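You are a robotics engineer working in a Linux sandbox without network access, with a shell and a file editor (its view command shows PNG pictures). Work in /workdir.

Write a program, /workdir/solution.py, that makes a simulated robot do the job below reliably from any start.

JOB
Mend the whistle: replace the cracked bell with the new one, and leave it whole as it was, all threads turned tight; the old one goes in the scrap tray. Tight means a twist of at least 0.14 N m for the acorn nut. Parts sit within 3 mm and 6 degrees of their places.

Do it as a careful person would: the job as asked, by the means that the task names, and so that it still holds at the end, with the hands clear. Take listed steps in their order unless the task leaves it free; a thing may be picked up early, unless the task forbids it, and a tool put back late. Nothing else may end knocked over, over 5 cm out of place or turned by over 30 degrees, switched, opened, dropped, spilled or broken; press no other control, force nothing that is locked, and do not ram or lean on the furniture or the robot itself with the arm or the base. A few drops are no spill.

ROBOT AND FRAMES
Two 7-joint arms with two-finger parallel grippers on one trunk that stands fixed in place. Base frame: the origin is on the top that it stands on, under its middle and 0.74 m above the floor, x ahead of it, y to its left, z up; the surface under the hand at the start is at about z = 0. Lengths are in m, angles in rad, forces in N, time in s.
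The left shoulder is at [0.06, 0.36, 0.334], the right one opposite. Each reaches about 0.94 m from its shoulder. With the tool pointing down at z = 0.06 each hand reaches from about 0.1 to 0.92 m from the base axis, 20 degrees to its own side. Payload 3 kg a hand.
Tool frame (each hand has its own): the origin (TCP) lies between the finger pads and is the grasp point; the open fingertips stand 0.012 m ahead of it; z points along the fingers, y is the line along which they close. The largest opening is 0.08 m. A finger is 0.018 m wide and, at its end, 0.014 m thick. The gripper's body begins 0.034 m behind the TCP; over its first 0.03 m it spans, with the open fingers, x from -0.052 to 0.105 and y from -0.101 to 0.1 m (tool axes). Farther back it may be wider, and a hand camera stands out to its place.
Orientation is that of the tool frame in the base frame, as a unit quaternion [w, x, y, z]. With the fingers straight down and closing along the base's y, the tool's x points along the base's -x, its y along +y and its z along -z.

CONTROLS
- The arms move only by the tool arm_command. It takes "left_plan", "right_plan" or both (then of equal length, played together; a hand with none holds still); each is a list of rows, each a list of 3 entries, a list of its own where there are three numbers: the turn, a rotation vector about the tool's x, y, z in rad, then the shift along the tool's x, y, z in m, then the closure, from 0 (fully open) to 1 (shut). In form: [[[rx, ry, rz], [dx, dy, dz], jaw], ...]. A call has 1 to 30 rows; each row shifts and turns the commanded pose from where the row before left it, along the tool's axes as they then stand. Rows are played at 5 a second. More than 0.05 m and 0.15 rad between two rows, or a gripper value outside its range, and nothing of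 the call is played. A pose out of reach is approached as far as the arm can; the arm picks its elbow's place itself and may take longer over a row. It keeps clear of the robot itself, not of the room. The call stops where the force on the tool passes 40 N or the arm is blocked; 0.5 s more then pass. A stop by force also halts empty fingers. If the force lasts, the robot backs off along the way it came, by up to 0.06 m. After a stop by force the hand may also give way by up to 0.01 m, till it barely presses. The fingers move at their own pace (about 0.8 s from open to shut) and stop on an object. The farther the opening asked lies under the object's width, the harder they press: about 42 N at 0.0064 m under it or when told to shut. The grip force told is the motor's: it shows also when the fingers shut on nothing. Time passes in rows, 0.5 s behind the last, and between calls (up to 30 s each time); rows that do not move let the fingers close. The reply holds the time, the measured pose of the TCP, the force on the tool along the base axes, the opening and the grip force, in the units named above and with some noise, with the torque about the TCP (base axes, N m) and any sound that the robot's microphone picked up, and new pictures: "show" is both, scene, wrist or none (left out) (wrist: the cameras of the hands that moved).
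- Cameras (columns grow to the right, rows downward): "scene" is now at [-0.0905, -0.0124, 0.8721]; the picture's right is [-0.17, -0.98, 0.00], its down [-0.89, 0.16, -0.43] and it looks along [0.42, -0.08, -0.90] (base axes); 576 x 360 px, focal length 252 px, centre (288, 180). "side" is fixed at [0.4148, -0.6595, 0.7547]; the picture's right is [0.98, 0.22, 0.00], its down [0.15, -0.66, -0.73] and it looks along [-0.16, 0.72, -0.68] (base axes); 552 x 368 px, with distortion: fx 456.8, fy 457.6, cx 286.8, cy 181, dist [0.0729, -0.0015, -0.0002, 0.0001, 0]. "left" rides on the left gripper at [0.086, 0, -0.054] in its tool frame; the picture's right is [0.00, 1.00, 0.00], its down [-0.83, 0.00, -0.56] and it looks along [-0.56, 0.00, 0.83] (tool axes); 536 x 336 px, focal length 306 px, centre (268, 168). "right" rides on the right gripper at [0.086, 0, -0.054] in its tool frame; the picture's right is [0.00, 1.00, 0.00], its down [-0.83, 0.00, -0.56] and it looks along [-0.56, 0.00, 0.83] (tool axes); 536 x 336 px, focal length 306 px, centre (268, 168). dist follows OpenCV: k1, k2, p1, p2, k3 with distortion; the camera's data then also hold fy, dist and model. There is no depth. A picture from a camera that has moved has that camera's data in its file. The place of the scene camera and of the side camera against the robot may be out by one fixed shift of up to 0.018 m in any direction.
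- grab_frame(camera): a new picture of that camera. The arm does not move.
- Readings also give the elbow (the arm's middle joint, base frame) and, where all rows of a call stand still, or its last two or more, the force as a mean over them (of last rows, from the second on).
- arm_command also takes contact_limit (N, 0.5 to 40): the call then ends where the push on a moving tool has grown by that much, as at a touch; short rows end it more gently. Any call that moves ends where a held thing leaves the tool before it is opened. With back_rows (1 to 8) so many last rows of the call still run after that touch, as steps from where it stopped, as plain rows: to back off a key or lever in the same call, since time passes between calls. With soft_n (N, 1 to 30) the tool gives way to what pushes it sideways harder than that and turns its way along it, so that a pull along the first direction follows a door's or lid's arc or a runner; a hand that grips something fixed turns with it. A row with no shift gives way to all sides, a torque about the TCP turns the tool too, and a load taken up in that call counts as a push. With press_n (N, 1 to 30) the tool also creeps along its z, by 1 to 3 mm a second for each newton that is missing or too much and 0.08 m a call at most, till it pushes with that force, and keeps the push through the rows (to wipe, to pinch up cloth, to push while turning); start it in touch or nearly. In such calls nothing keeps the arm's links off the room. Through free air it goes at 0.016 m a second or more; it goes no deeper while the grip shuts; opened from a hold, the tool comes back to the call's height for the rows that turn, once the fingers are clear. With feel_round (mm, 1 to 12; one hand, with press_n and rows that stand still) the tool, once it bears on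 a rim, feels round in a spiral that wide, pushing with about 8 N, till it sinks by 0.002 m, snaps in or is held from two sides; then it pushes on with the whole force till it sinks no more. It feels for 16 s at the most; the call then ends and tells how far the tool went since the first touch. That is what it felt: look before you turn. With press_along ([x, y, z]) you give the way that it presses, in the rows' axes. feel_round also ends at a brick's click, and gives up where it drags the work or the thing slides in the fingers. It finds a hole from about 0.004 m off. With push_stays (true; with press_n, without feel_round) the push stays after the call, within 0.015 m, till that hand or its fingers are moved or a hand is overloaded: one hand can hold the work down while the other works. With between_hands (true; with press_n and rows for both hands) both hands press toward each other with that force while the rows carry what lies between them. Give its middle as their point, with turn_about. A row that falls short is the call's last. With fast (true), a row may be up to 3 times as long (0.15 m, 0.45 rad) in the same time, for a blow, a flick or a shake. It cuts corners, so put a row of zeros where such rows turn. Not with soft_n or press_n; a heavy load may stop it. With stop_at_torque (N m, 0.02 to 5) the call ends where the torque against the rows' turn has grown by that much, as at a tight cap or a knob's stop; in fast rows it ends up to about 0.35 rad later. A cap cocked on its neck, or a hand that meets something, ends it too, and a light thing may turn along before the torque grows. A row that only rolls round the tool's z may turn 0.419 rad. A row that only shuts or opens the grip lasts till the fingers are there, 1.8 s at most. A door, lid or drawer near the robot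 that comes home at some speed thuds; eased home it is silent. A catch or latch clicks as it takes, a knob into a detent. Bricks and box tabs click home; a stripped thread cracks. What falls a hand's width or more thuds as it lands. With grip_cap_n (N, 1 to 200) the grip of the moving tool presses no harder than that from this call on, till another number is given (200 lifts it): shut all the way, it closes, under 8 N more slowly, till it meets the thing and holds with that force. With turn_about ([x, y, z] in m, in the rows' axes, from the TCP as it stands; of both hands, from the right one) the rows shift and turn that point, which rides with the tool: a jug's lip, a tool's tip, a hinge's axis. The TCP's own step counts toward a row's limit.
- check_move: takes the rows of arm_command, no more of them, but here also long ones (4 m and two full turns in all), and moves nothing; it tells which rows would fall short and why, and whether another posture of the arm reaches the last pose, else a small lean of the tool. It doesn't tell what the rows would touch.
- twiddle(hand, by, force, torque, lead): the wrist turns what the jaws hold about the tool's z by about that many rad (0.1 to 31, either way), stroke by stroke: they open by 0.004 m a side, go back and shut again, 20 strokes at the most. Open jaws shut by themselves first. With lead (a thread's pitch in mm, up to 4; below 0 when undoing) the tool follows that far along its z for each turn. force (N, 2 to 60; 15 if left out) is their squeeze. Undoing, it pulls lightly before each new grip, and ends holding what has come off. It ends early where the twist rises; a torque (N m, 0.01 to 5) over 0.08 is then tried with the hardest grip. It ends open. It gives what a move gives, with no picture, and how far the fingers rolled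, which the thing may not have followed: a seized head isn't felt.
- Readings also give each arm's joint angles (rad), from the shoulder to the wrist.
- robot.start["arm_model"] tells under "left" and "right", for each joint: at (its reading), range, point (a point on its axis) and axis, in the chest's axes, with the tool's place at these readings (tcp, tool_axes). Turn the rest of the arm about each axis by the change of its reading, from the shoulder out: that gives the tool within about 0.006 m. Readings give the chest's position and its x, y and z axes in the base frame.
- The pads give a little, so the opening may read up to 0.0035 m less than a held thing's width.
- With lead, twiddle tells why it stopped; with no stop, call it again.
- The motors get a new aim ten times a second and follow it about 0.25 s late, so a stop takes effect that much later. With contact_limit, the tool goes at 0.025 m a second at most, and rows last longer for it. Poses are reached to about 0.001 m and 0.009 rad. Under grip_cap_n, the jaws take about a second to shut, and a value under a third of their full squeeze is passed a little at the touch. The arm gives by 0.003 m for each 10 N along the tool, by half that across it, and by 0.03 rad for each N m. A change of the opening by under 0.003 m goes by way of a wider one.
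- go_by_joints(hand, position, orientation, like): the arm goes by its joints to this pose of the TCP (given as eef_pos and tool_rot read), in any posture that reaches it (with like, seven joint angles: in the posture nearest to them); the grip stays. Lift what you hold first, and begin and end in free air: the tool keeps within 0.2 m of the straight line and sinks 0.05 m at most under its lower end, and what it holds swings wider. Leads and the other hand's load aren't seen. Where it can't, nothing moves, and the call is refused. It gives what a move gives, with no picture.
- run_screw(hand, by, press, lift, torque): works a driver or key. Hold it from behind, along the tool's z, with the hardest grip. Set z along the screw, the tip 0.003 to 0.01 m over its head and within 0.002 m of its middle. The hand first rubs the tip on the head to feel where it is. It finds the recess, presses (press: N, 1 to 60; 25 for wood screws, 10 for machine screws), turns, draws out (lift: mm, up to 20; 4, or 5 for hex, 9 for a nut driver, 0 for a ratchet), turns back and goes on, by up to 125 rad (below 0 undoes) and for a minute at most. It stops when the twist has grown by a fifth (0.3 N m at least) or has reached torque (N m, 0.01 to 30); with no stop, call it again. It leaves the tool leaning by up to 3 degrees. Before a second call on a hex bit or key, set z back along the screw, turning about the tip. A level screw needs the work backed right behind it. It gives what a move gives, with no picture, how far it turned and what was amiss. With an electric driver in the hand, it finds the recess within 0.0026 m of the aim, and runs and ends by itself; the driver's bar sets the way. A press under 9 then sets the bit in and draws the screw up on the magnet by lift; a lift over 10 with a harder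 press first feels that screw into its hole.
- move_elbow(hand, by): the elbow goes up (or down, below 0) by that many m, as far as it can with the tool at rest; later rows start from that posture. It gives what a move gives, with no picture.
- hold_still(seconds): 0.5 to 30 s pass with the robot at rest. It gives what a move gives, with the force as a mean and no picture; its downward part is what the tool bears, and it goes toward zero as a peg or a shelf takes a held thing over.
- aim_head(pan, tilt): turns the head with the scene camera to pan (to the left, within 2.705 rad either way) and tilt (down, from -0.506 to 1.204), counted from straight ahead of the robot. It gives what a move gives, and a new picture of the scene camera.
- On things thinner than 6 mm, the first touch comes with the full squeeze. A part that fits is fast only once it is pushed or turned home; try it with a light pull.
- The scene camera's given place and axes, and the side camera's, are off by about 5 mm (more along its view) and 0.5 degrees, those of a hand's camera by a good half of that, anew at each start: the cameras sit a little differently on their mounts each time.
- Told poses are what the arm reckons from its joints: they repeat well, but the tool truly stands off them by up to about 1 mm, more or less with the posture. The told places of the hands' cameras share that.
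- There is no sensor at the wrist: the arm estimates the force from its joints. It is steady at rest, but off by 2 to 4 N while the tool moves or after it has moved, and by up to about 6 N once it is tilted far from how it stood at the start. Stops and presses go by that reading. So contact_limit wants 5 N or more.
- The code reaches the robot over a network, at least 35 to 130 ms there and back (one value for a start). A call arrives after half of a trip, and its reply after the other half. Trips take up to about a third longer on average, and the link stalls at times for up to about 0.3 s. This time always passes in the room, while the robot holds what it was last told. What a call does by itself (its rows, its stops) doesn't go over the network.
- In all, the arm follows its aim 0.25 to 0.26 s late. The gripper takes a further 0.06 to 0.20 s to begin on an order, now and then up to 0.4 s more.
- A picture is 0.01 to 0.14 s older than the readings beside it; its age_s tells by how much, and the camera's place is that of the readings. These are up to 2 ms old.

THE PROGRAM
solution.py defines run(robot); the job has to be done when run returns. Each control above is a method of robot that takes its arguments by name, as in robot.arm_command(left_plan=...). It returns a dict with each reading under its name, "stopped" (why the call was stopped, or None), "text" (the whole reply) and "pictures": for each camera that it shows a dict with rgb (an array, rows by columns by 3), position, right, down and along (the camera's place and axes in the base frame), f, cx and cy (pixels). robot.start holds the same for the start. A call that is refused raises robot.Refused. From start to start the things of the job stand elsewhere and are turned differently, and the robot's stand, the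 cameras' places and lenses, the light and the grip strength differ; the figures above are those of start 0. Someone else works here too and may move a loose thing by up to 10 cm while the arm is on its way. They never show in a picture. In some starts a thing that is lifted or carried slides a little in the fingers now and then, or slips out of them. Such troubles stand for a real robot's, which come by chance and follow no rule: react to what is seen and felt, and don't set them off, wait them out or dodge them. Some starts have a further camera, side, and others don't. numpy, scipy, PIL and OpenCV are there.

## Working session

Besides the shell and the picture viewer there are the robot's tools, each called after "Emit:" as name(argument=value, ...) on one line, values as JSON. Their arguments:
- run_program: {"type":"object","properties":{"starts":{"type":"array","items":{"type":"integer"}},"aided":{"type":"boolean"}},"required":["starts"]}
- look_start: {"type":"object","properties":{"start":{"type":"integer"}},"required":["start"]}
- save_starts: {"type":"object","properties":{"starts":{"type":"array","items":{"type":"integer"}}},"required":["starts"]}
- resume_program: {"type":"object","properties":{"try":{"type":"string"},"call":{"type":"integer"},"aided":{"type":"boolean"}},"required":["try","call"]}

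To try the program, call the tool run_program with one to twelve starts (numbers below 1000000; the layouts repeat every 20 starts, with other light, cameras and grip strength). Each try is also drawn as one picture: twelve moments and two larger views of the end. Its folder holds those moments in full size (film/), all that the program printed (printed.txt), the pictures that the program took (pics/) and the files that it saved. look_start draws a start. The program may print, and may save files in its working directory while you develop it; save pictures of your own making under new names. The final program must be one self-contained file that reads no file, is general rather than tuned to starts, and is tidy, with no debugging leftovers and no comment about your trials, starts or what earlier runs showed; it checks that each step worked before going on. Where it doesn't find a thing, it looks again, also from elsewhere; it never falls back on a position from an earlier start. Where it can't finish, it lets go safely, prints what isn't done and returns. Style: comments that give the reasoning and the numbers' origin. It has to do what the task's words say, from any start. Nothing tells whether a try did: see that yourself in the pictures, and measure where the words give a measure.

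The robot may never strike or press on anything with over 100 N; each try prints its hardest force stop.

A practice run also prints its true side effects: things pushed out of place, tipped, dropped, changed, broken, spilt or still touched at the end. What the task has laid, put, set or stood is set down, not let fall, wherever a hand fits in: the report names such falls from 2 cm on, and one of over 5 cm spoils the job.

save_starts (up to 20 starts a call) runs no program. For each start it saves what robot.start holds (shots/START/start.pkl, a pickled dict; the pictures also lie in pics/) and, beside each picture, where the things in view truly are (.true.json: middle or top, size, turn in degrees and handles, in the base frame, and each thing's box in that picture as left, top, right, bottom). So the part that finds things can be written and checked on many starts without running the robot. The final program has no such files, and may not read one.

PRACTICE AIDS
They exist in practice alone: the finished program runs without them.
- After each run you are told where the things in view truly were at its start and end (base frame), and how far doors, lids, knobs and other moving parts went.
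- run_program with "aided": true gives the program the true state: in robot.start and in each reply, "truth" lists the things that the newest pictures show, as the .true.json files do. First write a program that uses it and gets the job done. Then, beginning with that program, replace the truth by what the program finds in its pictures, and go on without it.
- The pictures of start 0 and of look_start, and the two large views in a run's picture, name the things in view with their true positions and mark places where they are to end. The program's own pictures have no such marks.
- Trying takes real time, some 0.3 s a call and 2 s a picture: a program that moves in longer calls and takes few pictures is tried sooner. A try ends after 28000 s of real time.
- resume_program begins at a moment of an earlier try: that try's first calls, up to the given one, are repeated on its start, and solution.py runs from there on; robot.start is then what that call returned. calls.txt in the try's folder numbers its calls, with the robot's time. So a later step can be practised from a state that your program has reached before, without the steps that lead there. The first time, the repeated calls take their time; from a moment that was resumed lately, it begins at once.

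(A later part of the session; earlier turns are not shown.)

```bash
cd /workdir; ls; wc -l src/*.py; cat mk.sh; cat src/a_vision.py
```

```text
crop.py
dev
final.py
lib0.py
lib1.py
mk.sh
mont.py
pics
runs
shots
solution.py
src
start0
tab.py
  332 src/a_vision.py
  162 src/b_hand.py
  652 src/c_job.py
  170 src/v0.py
 1316 total
#!/bin/bash
cd /workdir; cat src/a_vision.py src/b_hand.py src/c_job.py > final.py; cat final.py "$@" > solution.py; python3 -m pyflakes final.py 2>/dev/null; python3 -c "import ast;ast.parse(open('solution.py').read())"
"""Mend the whistle: swap its cracked bell for the new one.

The whistle is a stack on an upright stem: bell, lock collar, acorn nut. The
nut is unscrewed and laid aside with the collar, the cracked bell is stood in
the scrap tray, and the stack is built again with the new bell.

Everything is found in the pictures of the hand cameras, by fitting the things'
outlines to the edges in them. Sizes are those of the things themselves, as
measured in close pictures from several sides. Lengths are in m and angles in
rad, but the profiles are in mm.
"""
from collections import namedtuple

import cv2
import numpy as np
from scipy.spatial.transform import Rotation

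EYE = np.eye(3)
UP = EYE[2]
DOWN = np.diag([-1.0, 1.0, -1.0])  # the tool's axes with the fingers straight down

Pose = namedtuple('Pose', 'pos rot')


# ------------------------------------------------------------------ geometry

def turn(vector):
    return Rotation.from_rotvec(vector).as_matrix()


def rotvec(rot):
    return Rotation.from_matrix(rot).as_rotvec()


def unit(vectors):
    return vectors / np.linalg.norm(vectors, axis=-1, keepdims=True)


def facing(yaw, lean=0.0):
    """The tool pointing down, turned about the vertical and leant toward its camera."""
    return turn(UP * yaw) @ turn([0, lean, 0]) @ DOWN


def tilt(rot):
    """The angle between a frame's z and the vertical."""
    return np.arccos(np.clip(rot[2, 2], -1, 1))


def righting(axis):
    """The least turn that makes an axis point up."""
    about = np.cross(axis, UP)
    return turn(about / max(np.linalg.norm(about), 1e-9) * np.arccos(np.clip(axis[2], -1, 1)))


def apart(a, b):
    """The distance of two points as seen from above."""
    return np.linalg.norm((a - b)[..., :2], axis=-1)


def span(half, step):
    """Values from -half to half, zero among them."""
    return np.arange(-round(half / step), round(half / step) + 1) * step


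def grid(*axes):
    return np.stack(np.meshgrid(*axes, indexing='ij'), -1).reshape(-1, len(axes))


def level_shifts(half, step):
    return grid(span(half, step), span(half, step), [0.0])


# -------------------------------------------------------------------- shapes

class Turned:
    """A lathe-turned solid, given by the corners (radius, height) of its profile.

    A corner marked 'edge' shows as a line even inside the silhouette. One marked
    'blank' only hides things: the real shape is not round there, or never seen.
    """
    CELL = 0.0002  # the grain of the section that sight lines are tested against

    def __init__(self, *profile):
        self.corners = np.array([corner[:2] for corner in profile], float) / 1000
        self.marks = [corner[2] if len(corner) > 2 else None for corner in profile]
        self.radius, self.height = self.corners.max(0)
        cells = np.round(self.corners / self.CELL).astype(np.int32) + [0, 2]
        section = np.zeros(cells.max(0)[::-1] + 3, np.uint8)
        cv2.fillPoly(section, [cells], 1)
        # Shrunk by a cell, so that no surface hides itself.
        self.section = cv2.erode(section, np.ones((3, 3), np.uint8)) > 0

    def outline(self, eye, gap):
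        """Points about `gap` apart on the edges seen from `eye`, and their tangents."""
        radii, heights = self.corners.T
        sides = np.diff(self.corners, axis=0)
        bearing = np.arctan2(eye[1], eye[0])
        # Side k faces the eye where swing[k] * cos(angle - bearing) > level[k].
        swing = sides[:, 1] * np.hypot(eye[0], eye[1])
        level = sides[:, 1] * radii[:-1] - sides[:, 0] * (heights[:-1] - eye[2])
        points, tangents = [], []
        for k in range(1, len(radii) - 1):
            if self.marks[k] == 'blank':
                continue
            a = np.linspace(0, 2 * np.pi, max(16, int(2 * np.pi * radii[k] / gap)), endpoint=False)
            below, above = (swing[j] * np.cos(a - bearing) > level[j] for j in (k - 1, k))
            a = a[below | above if self.marks[k] == 'edge' else below ^ above]
            points.append(np.c_[radii[k] * np.cos(a), radii[k] * np.sin(a), np.full(len(a), heights[k])])
            tangents.append(np.c_[-np.sin(a), np.cos(a), 0 * a])
            if abs(level[k]) < abs(swing[k]) and self.marks[k + 1] != 'blank':
                n = max(1, int(np.linalg.norm(sides[k]) / gap))
                r, z = (self.corners[k] + np.outer((np.arange(n) + 0.5) / n, sides[k])).T
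                for a in bearing + np.arccos(level[k] / swing[k]) * np.array([-1, 1]):
                    points.append(np.c_[r * np.cos(a), r * np.sin(a), z])
                    tangents.append(np.tile(unit(sides[k][[0, 0, 1]] * [np.cos(a), np.sin(a), 1]), (n, 1)))
        return np.vstack(points), np.vstack(tangents)

    def hides(self, points, eye):
        """Which of the points lie behind this solid."""
        way = unit(eye - points)
        size = np.hypot(self.radius, self.height / 2)
        nearest = np.sum((UP * self.height / 2 - points) * way, 1)
        first = np.maximum(nearest - size, 0.0003)
        steps = first[:, None] + np.outer(np.maximum(nearest + size - first, 0), np.linspace(0, 1, 48) ** 1.5)
        x, y, z = np.moveaxis(points[:, None] + steps[..., None] * way[:, None], -1, 0) / self.CELL
        rows = np.clip(np.round(z) + 2, 0, self.section.shape[0] - 1).astype(int)
        columns = np.minimum(np.round(np.hypot(x, y)), self.section.shape[1] - 1).astype(int)
        return self.section[rows, columns].any(1)


class Frame:
    """The four sides of a level rectangle, without its rounded corners."""
    height = 0.0

    def __init__(self, half_x, half_y, corner):
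        self.half, self.corner = np.array([half_x, half_y]), corner

    def outline(self, eye, gap):
        points, tangents = [], []
        for along, across in ((0, 1), (1, 0)):
            steps = span(self.half[along] - self.corner, 3 * gap)
            for side in (-1, 1):
                points.append(np.outer(steps, EYE[along]) + side * self.half[across] * EYE[across])
                tangents.append(np.tile(EYE[along], (len(steps), 1)))
        return np.vstack(points), np.vstack(tangents)

    def hides(self, points, eye):
        return np.zeros(len(points), bool)

    def beyond(self, pose, point):
        """How far a point lies outside the rectangle (below 0: inside)."""
        return np.max(np.abs((point - pose.pos) @ pose.rot)[..., :2] - self.half, axis=-1)


BODY = Turned((0, 0), (47.7, 0), (47.7, 11.5), (44.5, 13.5), (13, 13.5, 'blank'), (13, 52, 'blank'),
              (21, 66, 'blank'), (21, 70), (6.8, 70, 'edge'), (6.8, 128, 'edge'), (4, 128),
              (4, 150.4, 'edge'), (0, 150.4))
BELL = Turned((19, 0), (20.9, 0), (20.9, 50), (19.8, 53, 'edge'), (4.1, 54, 'edge'),
              (4.1, 50, 'blank'), (19, 50, 'blank'))
COLLAR = Turned((5.2, 0), (12, 0), (12, 8, 'edge'), (11.4, 9), (5.2, 9, 'edge'), (5.2, 0))
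NUT = Turned((0, 0), (10.9, 0), (10.9, 9.3), (8.5, 10.5), (9.2, 15), (8.4, 20), (5.9, 25),
             (3.1, 28.5), (1, 30), (0, 30))
BOARD = Frame(0.100, 0.240, 0.0)
TRAY = Frame(0.065, 0.055, 0.012)
BOARD_TOP, TRAY_FLOOR, TRAY_RIM = 0.009, 0.013, 0.037  # heights over the table


# -------------------------------------------------------------------- vision
# A model is a list of (shape, height of its foot on the model's axis).

class View:
    """A hand camera's picture, with that hand's fingers in it."""
    # Pad and finger as boxes in the tool's axes, y counted from the pad's face.
    FINGER = np.array([[[-0.011, 0.0005, -0.013], [0.011, 0.019, 0.014]],
                       [[-0.013, 0.005, -0.060], [0.013, 0.034, -0.004]]])

    def __init__(self, picture, tool, opening, mount):
        self.tool, self.opening = tool, opening
        axes = np.array([picture[key] for key in ('right', 'down', 'along')], float).T
        self.told = Pose(np.array(picture['position'], float), Rotation.from_matrix(axes).as_matrix())
        self.remount(mount)
        focal = np.array([picture['f'], picture.get('fy') or picture['f']], float)
        self.focal, self.centre = focal, np.array([picture['cx'], picture['cy']]) - 0.5
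        rgb = np.ascontiguousarray(picture['rgb'])
        if picture.get('dist') is not None:
            lens = np.array([[focal[0], 0, self.centre[0]], [0, focal[1], self.centre[1]], [0, 0, 1]])
            rgb = cv2.undistort(rgb, lens, np.array(picture['dist'], float))
        # Colour counts for more than brightness, since shadows make edges too.
        lab = cv2.cvtColor(rgb.astype(np.float32) / 255, cv2.COLOR_RGB2Lab) * np.float32([1, 1.5, 1.5])
        self.lab = cv2.GaussianBlur(lab, (0, 0), 0.7)
        # The edge direction at each pixel as a doubled angle: of size 1 on a clear edge,
        # and near 0 where the slope is under 1.5 a pixel, the grain of the picture.
        dx, dy = (cv2.Sobel(self.lab, cv2.CV_32F, k, 1 - k) / 8 for k in (1, 0))
        xx, yy, xy = (cv2.GaussianBlur(np.sum(a * b, 2), (0, 0), 1.0) for a, b in ((dx, dx), (dy, dy), (dx, dy)))
        self.direction = (xx - yy + 2j * xy) / (xx + yy + 1.5 ** 2)

    def remount(self, mount):
        """Correct the camera's told pose by a shift and a turn in its own axes."""
        self.mount = mount
        self.eye = self.told.pos + self.told.rot @ mount[:3]
        self.axes = self.told.rot @ turn(mount[3:])

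    def project(self, points):
        seen = (points - self.eye) @ self.axes
        return seen[..., :2] / np.maximum(seen[..., 2:], 1e-3) * self.focal + self.centre

    def inside(self, pixels):
        return np.all((pixels > 2) & (pixels < np.array(self.lab.shape[1::-1]) - 3), axis=-1)

    def behind_fingers(self, points):
        start = (self.eye - self.tool.pos) @ self.tool.rot
        way = (points - self.eye) @ self.tool.rot + 1e-12
        hidden = np.zeros(len(points), bool)
        for mirror in np.array([[1, 1, 1], [1, -1, 1]]):
            for box in self.FINGER + [0, self.opening / 2, 0]:
                cuts = (box[:, None] - start * mirror) / (way * mirror)
                hidden |= cuts.min(0).max(1) < np.minimum(cuts.max(0).min(1), 1)
        return hidden

    def outline(self, model, pose, others=()):
        """The model's visible edge points, their normals in the picture, and their share of all."""
        eye = (self.eye - pose.pos) @ pose.rot
        points, tangents = [], []
        for shape, foot in model:
            gap = 2.5 * np.linalg.norm(eye - UP * (foot + shape.height / 2)) / self.focal[0]  # 2.5 px
            found = shape.outline(eye - UP * foot, gap)
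            points.append(pose.pos + (found[0] + UP * foot) @ pose.rot.T)
            tangents.append(found[1] @ pose.rot.T)
        points, tangents = np.vstack(points), np.vstack(tangents)
        seen = np.ones(len(points), bool)
        for k, (shapes, (pos, rot)) in enumerate([(model, pose), *others]):
            for shape, foot in shapes:
                base = pos + rot[:, 2] * foot
                seen[seen] = ~shape.hides((points[seen] - base) @ rot, (self.eye - base) @ rot)
            if k == 0:
                whole = max(seen.sum(), 1)
        seen &= self.inside(self.project(points)) & ~self.behind_fingers(points)
        points, tangents = points[seen], tangents[seen]
        along = unit(self.project(points + 1e-4 * tangents) - self.project(points) + 1e-12)
        return points, along[:, ::-1] * [1, -1], len(points) / whole

    def scan(self, model, pose, shifts, others=()):
        """How well the picture's edges run along the outline at each shift: 1 at best, 0 by chance."""
        points, normals, share = self.outline(model, pose, others)
        if len(points) < 12:
            return np.zeros(len(shifts))
        few = slice(None, None, len(points) // 120 + 1)
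        pixels = self.project(points[few] + shifts[:, None])
        inside = self.inside(pixels)
        columns, rows = np.moveaxis(np.round(pixels * inside[..., None]).astype(int), -1, 0)
        agreement = (self.direction[rows, columns] * (normals[few] @ [1, -1j]) ** 2).real
        return np.mean(agreement * inside, 1) * min(1, share / 0.6)  # a scrap of outline fits anywhere

    def edges(self, pixels, normals, reach):
        """The offset along each normal to the likeliest edge within reach, and its weight (0 to 1)."""
        steps = np.arange(-reach - 1, reach + 1.1, 0.5)
        across = pixels[:, None] + steps[:, None] * normals[:, None]
        along = normals[:, None, ::-1] * [1, -1]
        line = np.mean([cv2.remap(self.lab, np.float32(across + k * along), None, cv2.INTER_LINEAR,
                                  borderMode=cv2.BORDER_REPLICATE) for k in (-1, 0, 1)], axis=0)
        slope = np.linalg.norm(line[:, 2:] - line[:, :-2], axis=2)
        before, here, after, steps = slope[:, :-2], slope[:, 1:-1], slope[:, 2:], steps[2:-2]
        merit = ((here >= before) & (here > after)) * np.sqrt(here) * np.exp(-0.5 * (steps / reach) ** 2)
        best = np.arange(len(pixels)), merit.argmax(1)
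        vertex = 0.25 * (before - after)[best] / np.minimum((before + after - 2 * here)[best], -1e-6)
        strength = here[best] * (merit[best] > 0)
        return np.clip(steps[best[1]] + vertex, -reach, reach), strength ** 2 / (strength ** 2 + 2.5 ** 2)


# How far a fit may shift a thing along its own x, y, z and turn it about them; 0 holds that fixed.
STANDING = (0.005, 0.005, 0, 0, 0, 0)
STANDING_TURNED = (0.005, 0.005, 0, 0, 0, 0.1)
LEANING = (0.005, 0.005, 0, 0.002, 0.002, 0)
RISING = (0, 0.0005, 0.003, 0, 0, 0)
FREE = (0.003, 0.003, 0.003, 0.1, 0.1, 0)
FIXED = (0, 0, 0, 0, 0, 0)
MOUNT = (0.003, 0.003, 0.003, 0.006, 0.006, 0.006)  # the stated error of a hand camera's mount


def fit(views, model, pose, slack, others=(), mount_slack=FIXED, reaches=(4, 3, 2, 2, 2)):
    """Pull the outline onto the pictures' edges by robust least squares.

    Returns the pose, and the share of the outline that then lies within a pixel of an edge.
    With mount_slack the views' common mount is fitted too.
    """
    slack = np.r_[slack, mount_slack]
    free = np.flatnonzero(slack)
    change, mount = np.zeros(12), views[0].mount

    def apply(view, change):
        view.remount(mount + change[6:])
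        return Pose(pose.pos + pose.rot @ change[:3], pose.rot @ turn(change[3:6]))

    for reach in reaches:
        slopes, found, shares = [], [], []
        for view in views:
            now = apply(view, change)
            points, normals, share = view.outline(model, now, others)
            if len(points) < 8:
                return pose, 0.0
            pixels, own = view.project(points), (points - now.pos) @ now.rot
            columns = []
            for k in free:
                pos, rot = apply(view, change + 1e-5 * np.eye(12)[k])
                columns.append(np.sum((view.project(pos + own @ rot.T) - pixels) * normals, 1) / 1e-5)
            slopes.append(np.transpose(columns))
            found.append(view.edges(pixels, normals, reach))
            shares.append(share)
        slopes, (offsets, weights) = np.vstack(slopes), np.hstack(found)
        step, prior = np.zeros(len(free)), 1 / slack[free] ** 2
        for scale in np.geomspace(reach, max(0.5, reach / 5), 5):
            # Neighbouring points err alike, so four of them count as one.
            w = weights / (1 + ((offsets - slopes @ step) / scale) ** 2) ** 2 / 4
            step = np.linalg.solve(slopes.T * w @ slopes + np.diag(prior),
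                                   slopes.T @ (w * offsets) - prior * change[free])
        change[free] += step
    quality = np.mean(weights * (np.abs(offsets - slopes @ step) < 1)) * min(1, np.mean(shares) / 0.4)
    return [apply(view, change) for view in views][0], float(quality)


def best_scan(view, model, poses, shifts, others=()):
    """The best of the poses, each tried at every shift: (score, pose)."""
    tried = []
    for pose in poses:
        scores = view.scan(model, pose, shifts, others)
        tried.append((scores.max(), Pose(pose.pos + shifts[scores.argmax()], pose.rot)))
    return max(tried, key=lambda found: found[0])


def locate(view, model, poses, shifts, slack, others=()):
    """Scan, then fit: (pose, quality)."""
    return fit([view], model, best_scan(view, model, poses, shifts, others)[1], slack, others)
```

```bash
cd /workdir; cat src/b_hand.py
```

```text
# ---------------------------------------------------------------------- arms

TRAVEL = 0.245  # TCP height at which a carried bell passes 2 cm over the whistle
TOUCH = 7       # N; the force reading strays by up to 4 N while the arm moves
HOLD = 22       # N; ample for parts of under 200 g, and light enough to let go cleanly
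HARDEST = 200   # N; lifts the cap on the grip


class Trouble(Exception):
    """A step has not worked; it may be tried again."""


class Hand:
    """One arm. Rows count from the commanded pose, so that is kept here as `aim`."""

    def __init__(self, robot, name):
        self.robot, self.name = robot, name
        self.side = 1 if name == 'left' else -1
        self.shoulder = np.array([0.06, 0.36 * self.side, 0.334])
        self.reading = robot.start
        self.aim = self.pose
        self.closure = 0.0
        self.mount = None  # the camera's correction, once it has been measured
        self.load = None   # the part in the fingers
        self.hold = None   # its pose in the tool's axes

    @property
    def pose(self):
        quaternion = np.roll(self.reading[self.name + '_tool_rot'], -1)
        return Pose(np.array(self.reading[self.name + '_eef_pos']), Rotation.from_quat(quaternion).as_matrix())

    @property
    def yaw(self):
        return rotvec(self.aim.rot @ DOWN)[2]

    @property
    def opening(self):
        return self.reading[self.name + '_grip_width']

    @property
    def load_pose(self):
        pos, rot = self.pose
        return Pose(pos + rot @ self.hold.pos, rot @ self.hold.rot)

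    @load_pose.setter
    def load_pose(self, pose):
        pos, rot = self.pose
        self.hold = Pose(rot.T @ (pose.pos - pos), rot.T @ pose.rot)

    def rows(self, poses):
        return [[rotvec(a.rot.T @ b.rot).tolist(), (a.rot.T @ (b.pos - a.pos)).tolist(), self.closure]
                for a, b in zip([self.aim, *poses], poses)]

    def reaches(self, poses):
        try:
            return self.robot.check_move(**{self.name + '_plan': self.rows(poses)})['text'].startswith('every')
        except self.robot.Refused:
            return False

    def follow(self, poses, **options):
        """Play one row for each pose. Returns why the arm stopped early, or None."""
        for first in range(0, len(poses), 30):
            piece = poses[first:first + 30]
            self.reading = self.robot.arm_command(**{self.name + '_plan': self.rows(piece)}, **options)
            stopped = self.reading['stopped']
            self.aim = self.pose if stopped else piece[-1]
            if self.load and self.opening < 0.015:  # no part is under 18 mm across, the stem is 14 at most
                part, self.load = self.load, None
                part.last_seen, part.pose = self.pose.pos, None
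                raise Trouble(f'the {part.name} slipped out of the fingers')
            if stopped:
                return stopped
        return None

    def move(self, pos, rot=None, step=0.03, **options):
        """Go in a straight line. Returns why the arm stopped early, or None."""
        start, goal = self.aim, Pose(pos, self.aim.rot if rot is None else rot)
        swing = rotvec(start.rot.T @ goal.rot)
        n = int(max(np.linalg.norm(goal.pos - start.pos) / step, np.linalg.norm(swing) / 0.14)) + 1
        return self.follow([Pose(start.pos + (goal.pos - start.pos) * k / n, start.rot @ turn(swing * k / n))
                            for k in range(1, n + 1)], **options)

    def go(self, pos, rot=None, within=0.003, **options):
        """Move and make sure of arriving: the arm can fall short without a stop."""
        rot = self.aim.rot if rot is None else rot
        for _ in range(3):
            stopped = self.move(pos, rot, **options)
            miss, twist = np.linalg.norm(self.pose.pos - pos), np.linalg.norm(rotvec(self.pose.rot.T @ rot))
            if not stopped and miss < within and twist < max(0.008, 10 * within):
                return
            self.aim = self.pose  # so the next move adds just what is missing
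            if stopped and 'contact_limit' not in options:
                break
        if miss > 0.003 or twist > 0.05:
            raise Trouble(f'the {self.name} hand stopped {miss * 1000:.0f} mm short of its aim')
        self.aim = Pose(pos, rot)

    def settle(self, pos, rot=None):
        self.go(pos, rot, within=0.0004)

    def travel(self, pos, rot):
        """Go up, across, and to a pose that is itself over everything."""
        height = max(TRAVEL, pos[2])
        if apart(self.aim.pos, pos) > 0.02:
            if self.aim.pos[2] < height - 0.002:
                self.go(np.r_[self.aim.pos[:2], height])
            self.go(np.r_[pos[:2], self.aim.pos[2]], rot)
        elif self.aim.pos[2] < pos[2] - 0.002:
            self.go(np.r_[self.aim.pos[:2], pos[2]])
        self.go(pos, rot)

    def park(self):
        """Stand aside, well over the leaflet and out of the other arm's way."""
        self.go(np.r_[self.aim.pos[:2], max(0.40, self.aim.pos[2])])
        self.go(np.array([0.40, 0.55 * self.side, 0.40]), DOWN, step=0.04)

    def open(self, width=0.08):
        self.load = None
        self.closure = float(max(0, 1 - width / 0.08))
        self.follow([self.aim])

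    def release(self, width):
        """Open by stages: a finger that opens in one go can drag the part along."""
        held = self.opening
        for stage in (held + 0.0015, held + 0.005, width):
            self.open(stage)

    def shut(self, force):
        self.closure = 1.0
        self.follow([self.aim], grip_cap_n=force)

    def look(self):
        """A picture after a row of rest, since pictures are older than their readings."""
        self.follow([self.aim], show='wrist')
        mount = np.zeros(6) if self.mount is None else self.mount
        return View(self.reading['pictures'][self.name], self.pose, self.opening, mount)

    def screw(self, axis, angle, sink=0.0, step=0.3, **options):
        """Turn clockwise about an upright axis while going down by `sink`."""
        if tilt(self.aim.rot @ DOWN) > 1e-6 or apart(self.aim.pos, axis) > 1e-6:
            step = min(step, 0.14)  # only a pure roll may take longer rows
        n = int(abs(angle) / step) + 1
        pos, rot = self.aim
        turns = [(turn(-UP * angle * k / n), sink * k / n) for k in range(1, n + 1)]
        return self.follow([Pose(axis + by @ (pos - axis) - UP * down, by @ rot) for by, down in turns], **options)


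def hand_boxes(opening):
    """Fingers, palm and camera arm as boxes in the tool's axes, from the maker's figures."""
    wide = opening / 2 + 0.022
    return np.array([[[-0.011, -wide, -0.034], [0.011, wide, 0.012]],
                     [[-0.052, -0.101, -0.110], [0.052, 0.101, -0.034]],
                     [[0.000, -0.025, -0.090], [0.105, 0.025, -0.034]]])


def clearance(tool, opening, balls):
    """The least gap between the hand and any of the balls (x, y, z, radius)."""
    centres = (balls[:, :3] - tool.pos) @ tool.rot
    return min(np.min(np.linalg.norm(centres - np.clip(centres, low, high), axis=1) - balls[:, 3])
               for low, high in hand_boxes(opening))
```

```bash
cd /workdir; sed -n 1,420p src/c_job.py
```

```text
# ----------------------------------------------------------------------- job

SEEN = 0.5        # fit quality from which a thing counts as seen
OVER_STEM = 0.21  # TCP height for a look at the stem: clear of a part perched on its tip
PITCH = 0.00125   # the stem's end is an M8 thread
STROKE = 3.0      # what the wrist turns in one go, evenly about straight ahead
LEAD = PITCH * STROKE / (2 * np.pi)
RUN_DOWN = 12     # N of grip: slips on the seated nut before the whistle turns
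PULL_TIGHT = 30   # N of grip: over twice the 0.14 N m asked for
TRIES = 6


class Part:
    """A part of the stack. Its pose is that of its foot, None while it is lost."""

    def __init__(self, name, shape, seat, waist, grip, ceiling=0.0):
        self.name, self.shape, self.model = name, shape, [(shape, 0.0)]
        self.seat = seat        # its foot's height on the whistle
        self.waist = waist      # where the pads bear on it
        self.grip = grip        # where the TCP is then
        self.ceiling = ceiling  # where the stem's tip meets it from below
        self.pose = self.last_seen = None

    @property
    def perch(self):
        """Its foot's height on the whistle when it rests on the stem's tip."""
        return BODY.height - self.ceiling

    def balls(self):
        radius, height = self.shape.radius, self.shape.height
        inset = min(radius, height) / 2
        return [[*(self.pose.pos + self.pose.rot[:, 2] * z), radius * 1.15] for z in np.linspace(inset, height - inset, 3)]


class Job:
    def __init__(self, robot):
        self.robot = robot
        self.hands = [Hand(robot, 'right'), Hand(robot, 'left')]
        self.hand = None
        # Nut and collar are held with the fingertips 1 mm over their foot; a bell is
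        # held near its top, where the palm is still 2 cm clear of it.
        self.nut = Part('acorn nut', NUT, 0.1433, 0.005, 0.0132)
        self.collar = Part('lock collar', COLLAR, 0.1344, 0.005, 0.0128)
        self.old = Part('cracked bell', BELL, 0.080, 0.043, 0.043, ceiling=0.050)
        self.new = Part('new bell', BELL, 0.080, 0.043, 0.043, ceiling=0.050)
        self.parts = [self.nut, self.collar, self.old, self.new]
        self.stack = [self.old, self.collar, self.nut]  # what is on the stem, from below
        self.whistle = self.home = self.board = self.tray = None
        self.failures = []  # (hand, tool pose) of attempts that went wrong
        self.attempt = None

    # ---- seeing

    def whistle_model(self, without=None):
        parts = [part for part in self.stack if part is not without]
        return [(BODY, 0.0)] + [(part.shape, part.seat) for part in parts]

    def scenery(self, without=None):
        """What may hide a thing, as (model, pose)."""
        things = [(part.model, part.pose) for part in self.parts
                  if part is not without and part.pose and part not in self.stack and part is not self.hand.load]
        if self.hand.load and self.hand.load is not without:
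            things.append((self.hand.load.model, self.hand.load_pose))
        return things

    def lookouts(self):
        """Pictures from high up that each take in the board and the table round it."""
        middle = np.array([0.30, 0.03, 0]) if self.board is None else self.board.pos
        for dx, dy in ((0, 0), (0, 0.15), (0, -0.15), (0.12, 0), (-0.06, 0)):
            # Leant by 0.45 the camera looks nearly straight down.
            pose = Pose(np.array([middle[0] + 0.04 + dx, middle[1] + dy, 0.42]), facing(0, 0.45))
            if self.hand.reaches([pose]):
                self.hand.travel(*pose)
                yield self.hand.look()

    def find_whistle(self):
        """Search everywhere within reach."""
        tiles = [Pose(pos, EYE) for pos in grid(np.arange(0.10, 0.62, 0.06), span(0.42, 0.06), [BOARD_TOP])]
        for view in self.lookouts():
            pose, quality = locate(view, self.whistle_model(self.nut), tiles, level_shifts(0.03, 0.0025), STANDING)
            if quality > SEEN:
                self.whistle = pose
                return view
        raise Trouble('the whistle was not found')

    def see_whistle(self, view, without=None):
        """Measure the whistle anew, near where it was."""
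        others = self.scenery()
        if without is not None and without.pose and without in self.stack:
            others.append((without.model, without.pose))
        # The told pose of the camera is off by a few mrad, which shows as a lean of the whistle.
        # What counts is where its top is, so the lean is fitted too whenever the top is in sight.
        pose, quality = locate(view, self.whistle_model(without), [self.whistle], level_shifts(0.012, 0.001),
                               STANDING if self.hand.load else LEANING, others)
        if quality < SEEN - 0.1:
            self.whistle = None
            raise Trouble('the whistle is not where it was')
        self.whistle = Pose(np.r_[(pose.pos + pose.rot[:, 2] * BODY.height)[:2], BOARD_TOP], EYE)

    def over_stem(self, height):
        return np.r_[self.whistle.pos[:2], height]

    def calibrate(self):
        """Measure the camera's mount: only with the right one do views from all round agree."""
        hand, model, views = self.hand, self.whistle_model(self.nut), []
        if self.nut in self.stack and self.nut.pose is None:
            model = self.whistle_model()
        for height, yaw in ((0.30, 0), (OVER_STEM, -1.2), (OVER_STEM, 1.2), (OVER_STEM, 0)):
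            hand.travel(self.over_stem(height), facing(yaw))
            views.append(hand.look())
            if len(views) == 1:
                self.see_whistle(views[0])
        pose, quality = fit(views, model, self.whistle, STANDING, mount_slack=MOUNT,
                            reaches=(14, 12, 10, 8, 6, 4, 3, 2, 2, 2))
        if quality < SEEN:
            raise Trouble(f'the views of the {hand.name} camera do not agree')
        self.whistle, hand.mount = pose, views[0].mount

    def see_on_stem(self, view, part):
        """The part's pose if it is on the stem: threaded over it, or perched on its tip."""
        others = [([(BODY, 0.0)], self.whistle)]
        seat = Pose(self.whistle.pos + UP * part.seat, EYE)
        heights = np.outer(np.arange(-0.001, part.perch - part.seat + 0.001, 0.0003), UP)
        threaded, quality = locate(view, part.model, [seat], heights, RISING, others)
        if quality < SEEN + 0.15:
            tip = self.whistle.pos + UP * BODY.height
            leans = [turn(lean) for lean in level_shifts(0.45, 0.15)]
            poses = [Pose(tip - rot[:, 2] * part.ceiling, rot) for rot in leans]
            shifts = grid(span(0.009, 0.001), span(0.009, 0.001), span(0.002, 0.001))
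            perched, better = locate(view, part.model, poses, shifts, FREE, others)
            if better > max(quality, SEEN) + 0.1:
                return perched
        return threaded if quality > SEEN else None

    def check_stem(self, part):
        """Look whether a part is on the stem, and note it."""
        self.hand.open()
        self.hand.travel(self.over_stem(OVER_STEM), DOWN)
        view = self.hand.look()
        self.see_whistle(view, part)
        pose = self.see_on_stem(view, part)
        self.stack = [other for other in self.stack if other is not part]
        if pose is None and part.pose and apart(part.pose.pos, self.whistle.pos) < BELL.radius:
            part.last_seen, part.pose = part.pose.pos, None
        elif pose:
            part.pose = pose
            if self.is_home(part):
                self.stack.append(part)
        return pose is not None

    def rise(self, part):
        """How far a part on the stem stands over its seat."""
        return part.pose.pos[2] - self.whistle.pos[2] - part.seat

    def is_home(self, part):
        """Seated, or for the nut at least a turn onto its thread."""
        most = part.perch - part.seat - 1.5 * PITCH if part is self.nut else 0.0015
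        return apart(part.pose.pos, self.whistle.pos) < 0.001 and self.rise(part) < most

    def see_tray(self, view):
        poses = [Pose(np.r_[self.board.pos[:2], TRAY_RIM], self.board.rot @ turn(UP * yaw)) for yaw in span(1.5, 0.1)]
        shifts = grid(span(0.15, 0.003), span(0.27, 0.003), [0.0]) @ self.board.rot.T
        pose, quality = locate(view, [(TRAY, 0.0)], poses, shifts, STANDING_TURNED)
        self.tray = pose if quality > SEEN else None
        return self.tray

    def floor(self, pos):
        """The height of what lies under a point."""
        if apart(pos, self.whistle.pos) < BODY.radius:
            return BOARD_TOP + 0.0135
        if self.tray and TRAY.beyond(self.tray, pos) < 0:
            return TRAY_FLOOR
        return BOARD_TOP if BOARD.beyond(self.board, pos) < 0 else 0.0

    def see_loose(self, view, part, pos, half=0.012):
        """A part standing near a place: (pose, quality)."""
        others = [(self.whistle_model(), self.whistle), *self.scenery(part)]
        pose = Pose(np.r_[pos[:2], self.floor(pos)], EYE)
        step = 1.5 * np.linalg.norm(view.eye - pose.pos) / view.focal[0]
        return locate(view, part.model, [pose], level_shifts(half, step), STANDING, others)

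    def sightings(self, view, part):
        """Places in a picture that look like the part, the likeliest first."""
        others = [(self.whistle_model(), self.whistle), *self.scenery(part)]
        tiles = self.board.pos + grid(np.arange(-0.24, 0.17, 0.04), span(0.40, 0.04), [0.0]) @ self.board.rot.T
        found = []
        for tile in tiles[view.inside(view.project(tiles))]:
            pose = Pose(np.r_[tile[:2], self.floor(tile)], EYE)
            found.append(best_scan(view, part.model, [pose], level_shifts(0.02, 0.002), others))
        places = [pose.pos for _, pose in others]
        for _, pose in sorted(found, key=lambda entry: -entry[0])[:12]:
            if all(apart(pose.pos, place) > 0.018 for place in places):
                places.append(pose.pos)
                yield self.see_loose(view, part, pose.pos)

    def find(self, part):
        """Look for a lost part: on the stem, then from high up."""
        self.use(self.whistle.pos)
        if part.last_seen is not None and apart(part.last_seen, self.whistle.pos) < 0.04 and self.check_stem(part):
            return
        for view in self.lookouts():
            pose, quality = max(self.sightings(view, part), key=lambda entry: entry[1], default=(None, 0))
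            if quality > SEEN + 0.1:
                part.pose = pose
                return
        raise Trouble(f'the {part.name} was not found')

    def see_load(self, view):
        """Measure whether the held part has slid or swung between the pads.

        From one picture a shift along the line of sight is hard to tell, so the
        part is taken to slide along the fingers and swing about the pads only.
        """
        hand, part = self.hand, self.hand.load
        model, (pos, rot) = [(part.shape, -part.waist)], hand.load_pose
        waist = Pose(pos + rot[:, 2] * part.waist, rot)
        pose, quality = fit([view], model, waist, (0, 0.001, 0, 0, 0, 0), reaches=(2, 2))
        swung = [Pose(waist.pos, turn(hand.pose.rot[:, 1] * angle) @ rot) for angle in span(0.6, 0.06)]
        slides = np.outer(span(0.014, 0.0004), hand.pose.rot[:, 2])
        moved, better = locate(view, model, swung, slides, (0, 0.001, 0.003, 0.02, 0.1, 0))
        if better > quality + 0.1:
            pose, quality = moved, better
        if quality > SEEN - 0.1:
            hand.load_pose = Pose(pose.pos - pose.rot[:, 2] * part.waist, pose.rot)
        return quality > SEEN - 0.1

    def see_resting_load(self, view, height):
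        """Measure the held part while its foot is at a known height, which settles its depth."""
        hand, part = self.hand, self.hand.load
        pos, rot = hand.load_pose
        shifts = grid(span(0.004, 0.0004), span(0.0012, 0.0004), [0.0]) @ rot.T
        pose, quality = locate(view, part.model, [Pose(np.r_[pos[:2], height], rot)], shifts, STANDING)
        if quality > SEEN:
            hand.load_pose = pose

    # ---- planning

    def use(self, *places):
        """Work with the hand that suits these places; an arm cannot fold up near its own base."""
        def cost(hand):
            cramped = sum(max(0, 0.31 - apart(hand.shoulder, place)) for place in places)
            failed = sum(other is hand and min(apart(pose.pos, place) for place in places) < 0.05
                         for other, pose in self.failures)
            return 30 * cramped + 0.3 * failed + 0.2 * hand.side + 0.2 * (hand is not self.hand)

        hand = min(self.hands, key=cost)
        if hand is not self.hand:
            for other in self.hands:
                if other is not hand:
                    other.park()
            self.hand = hand
        if hand.mount is None and self.whistle:
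            self.calibrate()

    def obstacles(self, without):
        """The whistle with its lever, the tray's rim and the loose parts, as balls."""
        ring = [np.array([np.cos(a), np.sin(a), 0]) for a in np.arange(0, 2 * np.pi, 0.3)]
        top = BODY.height + 0.012 if self.nut in self.stack else BODY.height - 0.012
        balls = [[*(self.whistle.pos + UP * z), 0.022] for z in np.linspace(0.02, top, 10)]
        balls += [[*(self.whistle.pos + 0.036 * way), 0.017] for way in ring]
        balls += [[*(self.whistle.pos + 0.043 * way + UP * 0.063), 0.011] for way in ring]  # the lever, at any turn
        if self.tray:
            rim = TRAY.outline(None, 0.003)[0] * 0.95 - UP * 0.005
            balls += [[*(self.tray.pos + self.tray.rot @ point), 0.005] for point in rim]
        for part in self.parts:
            if part is not without and part.pose and part not in self.stack:
                balls += part.balls()
        return np.array(balls)

    def leaflet(self):
        """The nearest that the leaflet can stand: from the board's far edge, leaning back by 36 degrees."""
        y, z = grid(span(0.45, 0.02), np.arange(0, 0.27, 0.02)).T
        return np.c_[self.board.pos * [1, 1, 0] + np.c_[BOARD.half[0] + 0.73 * z, y, z] @ self.board.rot.T, 0 * z]

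    def plan(self, part, options, opening):
        """The cheapest of the options (cost, tool pose) that is clear of everything and within reach."""
        things, leaflet, ranked = self.obstacles(part), self.leaflet(), []
        for cost, tool in options:
            room = clearance(tool, opening, things)
            if room > 0.002:
                cost += 60 * max(0, 0.025 - room) + 150 * max(0, 0.02 - clearance(tool, opening, leaflet))
                cost += 20 * max(0, 0.31 - apart(self.hand.shoulder, tool.pos))
                cost += sum(hand is self.hand and apart(pose.pos, tool.pos) < 0.03
                            and np.linalg.norm(rotvec(pose.rot.T @ tool.rot)) < 0.5 for hand, pose in self.failures)
                ranked.append((cost, tool))
        self.attempt = (self.hand, options[0][1])
        for _, tool in sorted(ranked, key=lambda entry: entry[0])[:60]:
            if self.hand.reaches([Pose(np.r_[tool.pos[:2], TRAVEL], tool.rot), tool]):
                self.attempt = (self.hand, tool)
                return tool
        raise Trouble(f'the {self.hand.name} hand has no way to handle the {part.name} there')

    def holding_upright(self, foot, yaw):
        """The tool pose that stands the held part upright on a point."""
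        hold = self.hand.hold
        rot = righting(facing(yaw) @ hold.rot[:, 2]) @ facing(yaw)
        return Pose(foot - rot @ hold.pos, rot)

    def free_places(self, part):
        """Places on the board, clear of everything and not far from the whistle: (cost, point)."""
        things, places = self.obstacles(part), []
        for pos in self.board.pos + grid(span(0.075, 0.015), span(0.21, 0.015), [0.0]) @ self.board.rot.T:
            room = np.min(apart(things[:, :3], pos) - things[:, 3]) - part.shape.radius
            if room > 0.02 and TRAY.beyond(self.tray, pos) > 0.03:
                edge = BOARD.beyond(self.board, pos) + part.shape.radius
                places.append((30 * max(0, 0.05 - room) + 10 * max(0, edge + 0.03) + 2 * apart(pos, self.whistle.pos), pos))
        return sorted(places, key=lambda entry: entry[0])[:50]

    def tray_places(self):
        middle = np.r_[self.tray.pos[:2], TRAY_FLOOR]
        return [(20 * np.linalg.norm(shift), middle + shift) for shift in level_shifts(0.015, 0.015) @ self.tray.rot.T]

    # ---- handling

    def close_on(self, part, force=HOLD):
        """Shut the fingers and check by their opening that the part is between them."""
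        hand = self.hand
        hand.shut(force)
        if not -0.005 < hand.opening - 2 * part.shape.radius < 0.003:
            raise Trouble(f'the fingers did not close on the {part.name}')

    def take(self, part, force=HOLD):
        """Grip the part that stands between the open fingers, and note how it sits in them."""
        hand = self.hand
        self.close_on(part, force)
        hand.load = part
        # The same pose, but with x and y lying like the tool's.
        along = righting(hand.pose.rot @ DOWN @ UP) @ hand.pose.rot @ DOWN
        hand.load_pose = Pose(part.pose.pos, righting(part.pose.rot[:, 2]).T @ along)
        self.see_resting_load(hand.look(), part.pose.pos[2])

    def reach_round(self, part):
        """Bring the open fingers down round a part that is on the stem, in line with it."""
        hand = self.hand
        if not self.check_stem(part):
            raise Trouble(f'the {part.name} is not on the stem')
        pos, rot = part.pose
        tool = Pose(pos + rot[:, 2] * part.grip, righting(rot[:, 2]).T @ DOWN)
        self.attempt = (hand, tool)
        hand.open(2 * part.shape.radius + 0.02)
        hand.go(tool.pos + rot[:, 2] * (OVER_STEM - tool.pos[2]), tool.rot)
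        hand.go(tool.pos, contact_limit=TOUCH + 2)
        hand.settle(tool.pos)

    def pick_from_stem(self, part):
        hand = self.hand
        self.reach_round(part)
        if part is self.nut and tilt(part.pose.rot) < 0.05:
            self.unscrew()
        else:
            self.take(part)
            if not self.comes_free():
                hand.release(0.08)
                raise Trouble(f'the {part.name} sticks on the stem')
        self.stack = [other for other in self.stack if other is not part]
        clear = BODY.height + self.whistle.pos[2] + 0.01 - hand.load_pose.pos[2]
        hand.go(hand.aim.pos + UP * clear, step=0.005, contact_limit=TOUCH + 3)

    def pick_loose(self, part):
        """Close in on a part, and measure it anew at each stop in case it has been moved."""
        hand, opening = self.hand, 2 * part.shape.radius + 0.024
        foot = part.pose.pos
        options = [(0.2 * abs(yaw), Pose(foot + UP * part.grip, facing(yaw))) for yaw in span(1.6, 0.2)]
        tool = self.plan(part, options, opening)

        def measure():
            pose, quality = self.see_loose(hand.look(), part, part.pose.pos)
            if quality < SEEN:
                part.last_seen, part.pose = part.pose.pos, None
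                raise Trouble(f'the {part.name} is not where it was')
            part.pose = pose
            return pose.pos + UP * part.grip

        hand.open()
        hand.travel(np.r_[foot[:2], TRAVEL], tool.rot)
        grip = measure()
        hand.open(opening)
        hand.go(grip + UP * (part.shape.height - part.grip + 0.035), contact_limit=TOUCH + 3)
        grip = measure()
        hand.go(np.r_[grip[:2], hand.aim.pos[2]])
        hand.go(grip + UP * 0.001, step=0.01, contact_limit=TOUCH + 1)
        hand.settle(measure())
        self.take(part)
        hand.go(hand.aim.pos + UP * 0.03, step=0.01)

    def pick(self, part, goal):
        """Take a part from wherever it is, with a hand that also reaches the goal."""
        self.use(part.pose.pos, goal)
        if apart(part.pose.pos, self.whistle.pos) < BELL.radius:
            self.pick_from_stem(part)
        else:
            self.pick_loose(part)

    def let_go(self, height):
        """Open, and draw the fingers slowly up past the part."""
        hand, part = self.hand, self.hand.load
        part.pose = hand.load_pose
        hand.release(2 * part.shape.radius + 0.02)
        hand.go(hand.aim.pos + UP * 0.025, step=0.005)
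        hand.go(np.r_[hand.aim.pos[:2], max(height, hand.aim.pos[2])])

    def set_down(self, places):
        """Stand the held part on one of the places; let go only once it is down."""
        hand, part = self.hand, self.hand.load
        options = [(cost + 0.2 * abs(yaw), self.holding_upright(foot, yaw))
                   for cost, foot in places for yaw in span(1.6, 0.4)]
        tool = self.plan(part, options, 2 * part.shape.radius + 0.03)
        foot = tool.pos + tool.rot @ hand.hold.pos
        yaw = rotvec(righting(tool.rot @ DOWN @ UP) @ tool.rot @ DOWN)[2]
        hand.travel(np.r_[tool.pos[:2], TRAVEL], tool.rot)
        hand.go(tool.pos + UP * 0.03, contact_limit=TOUCH + 3)
        self.see_load(hand.look())
        tool = self.holding_upright(foot, yaw)
        hand.go(tool.pos + UP * 0.01, tool.rot)
        for _ in range(3):
            hand.move(tool.pos - UP * 0.005, step=0.002, contact_limit=TOUCH)
            if hand.pose.pos[2] < tool.pos[2] + 0.004:
                break
```

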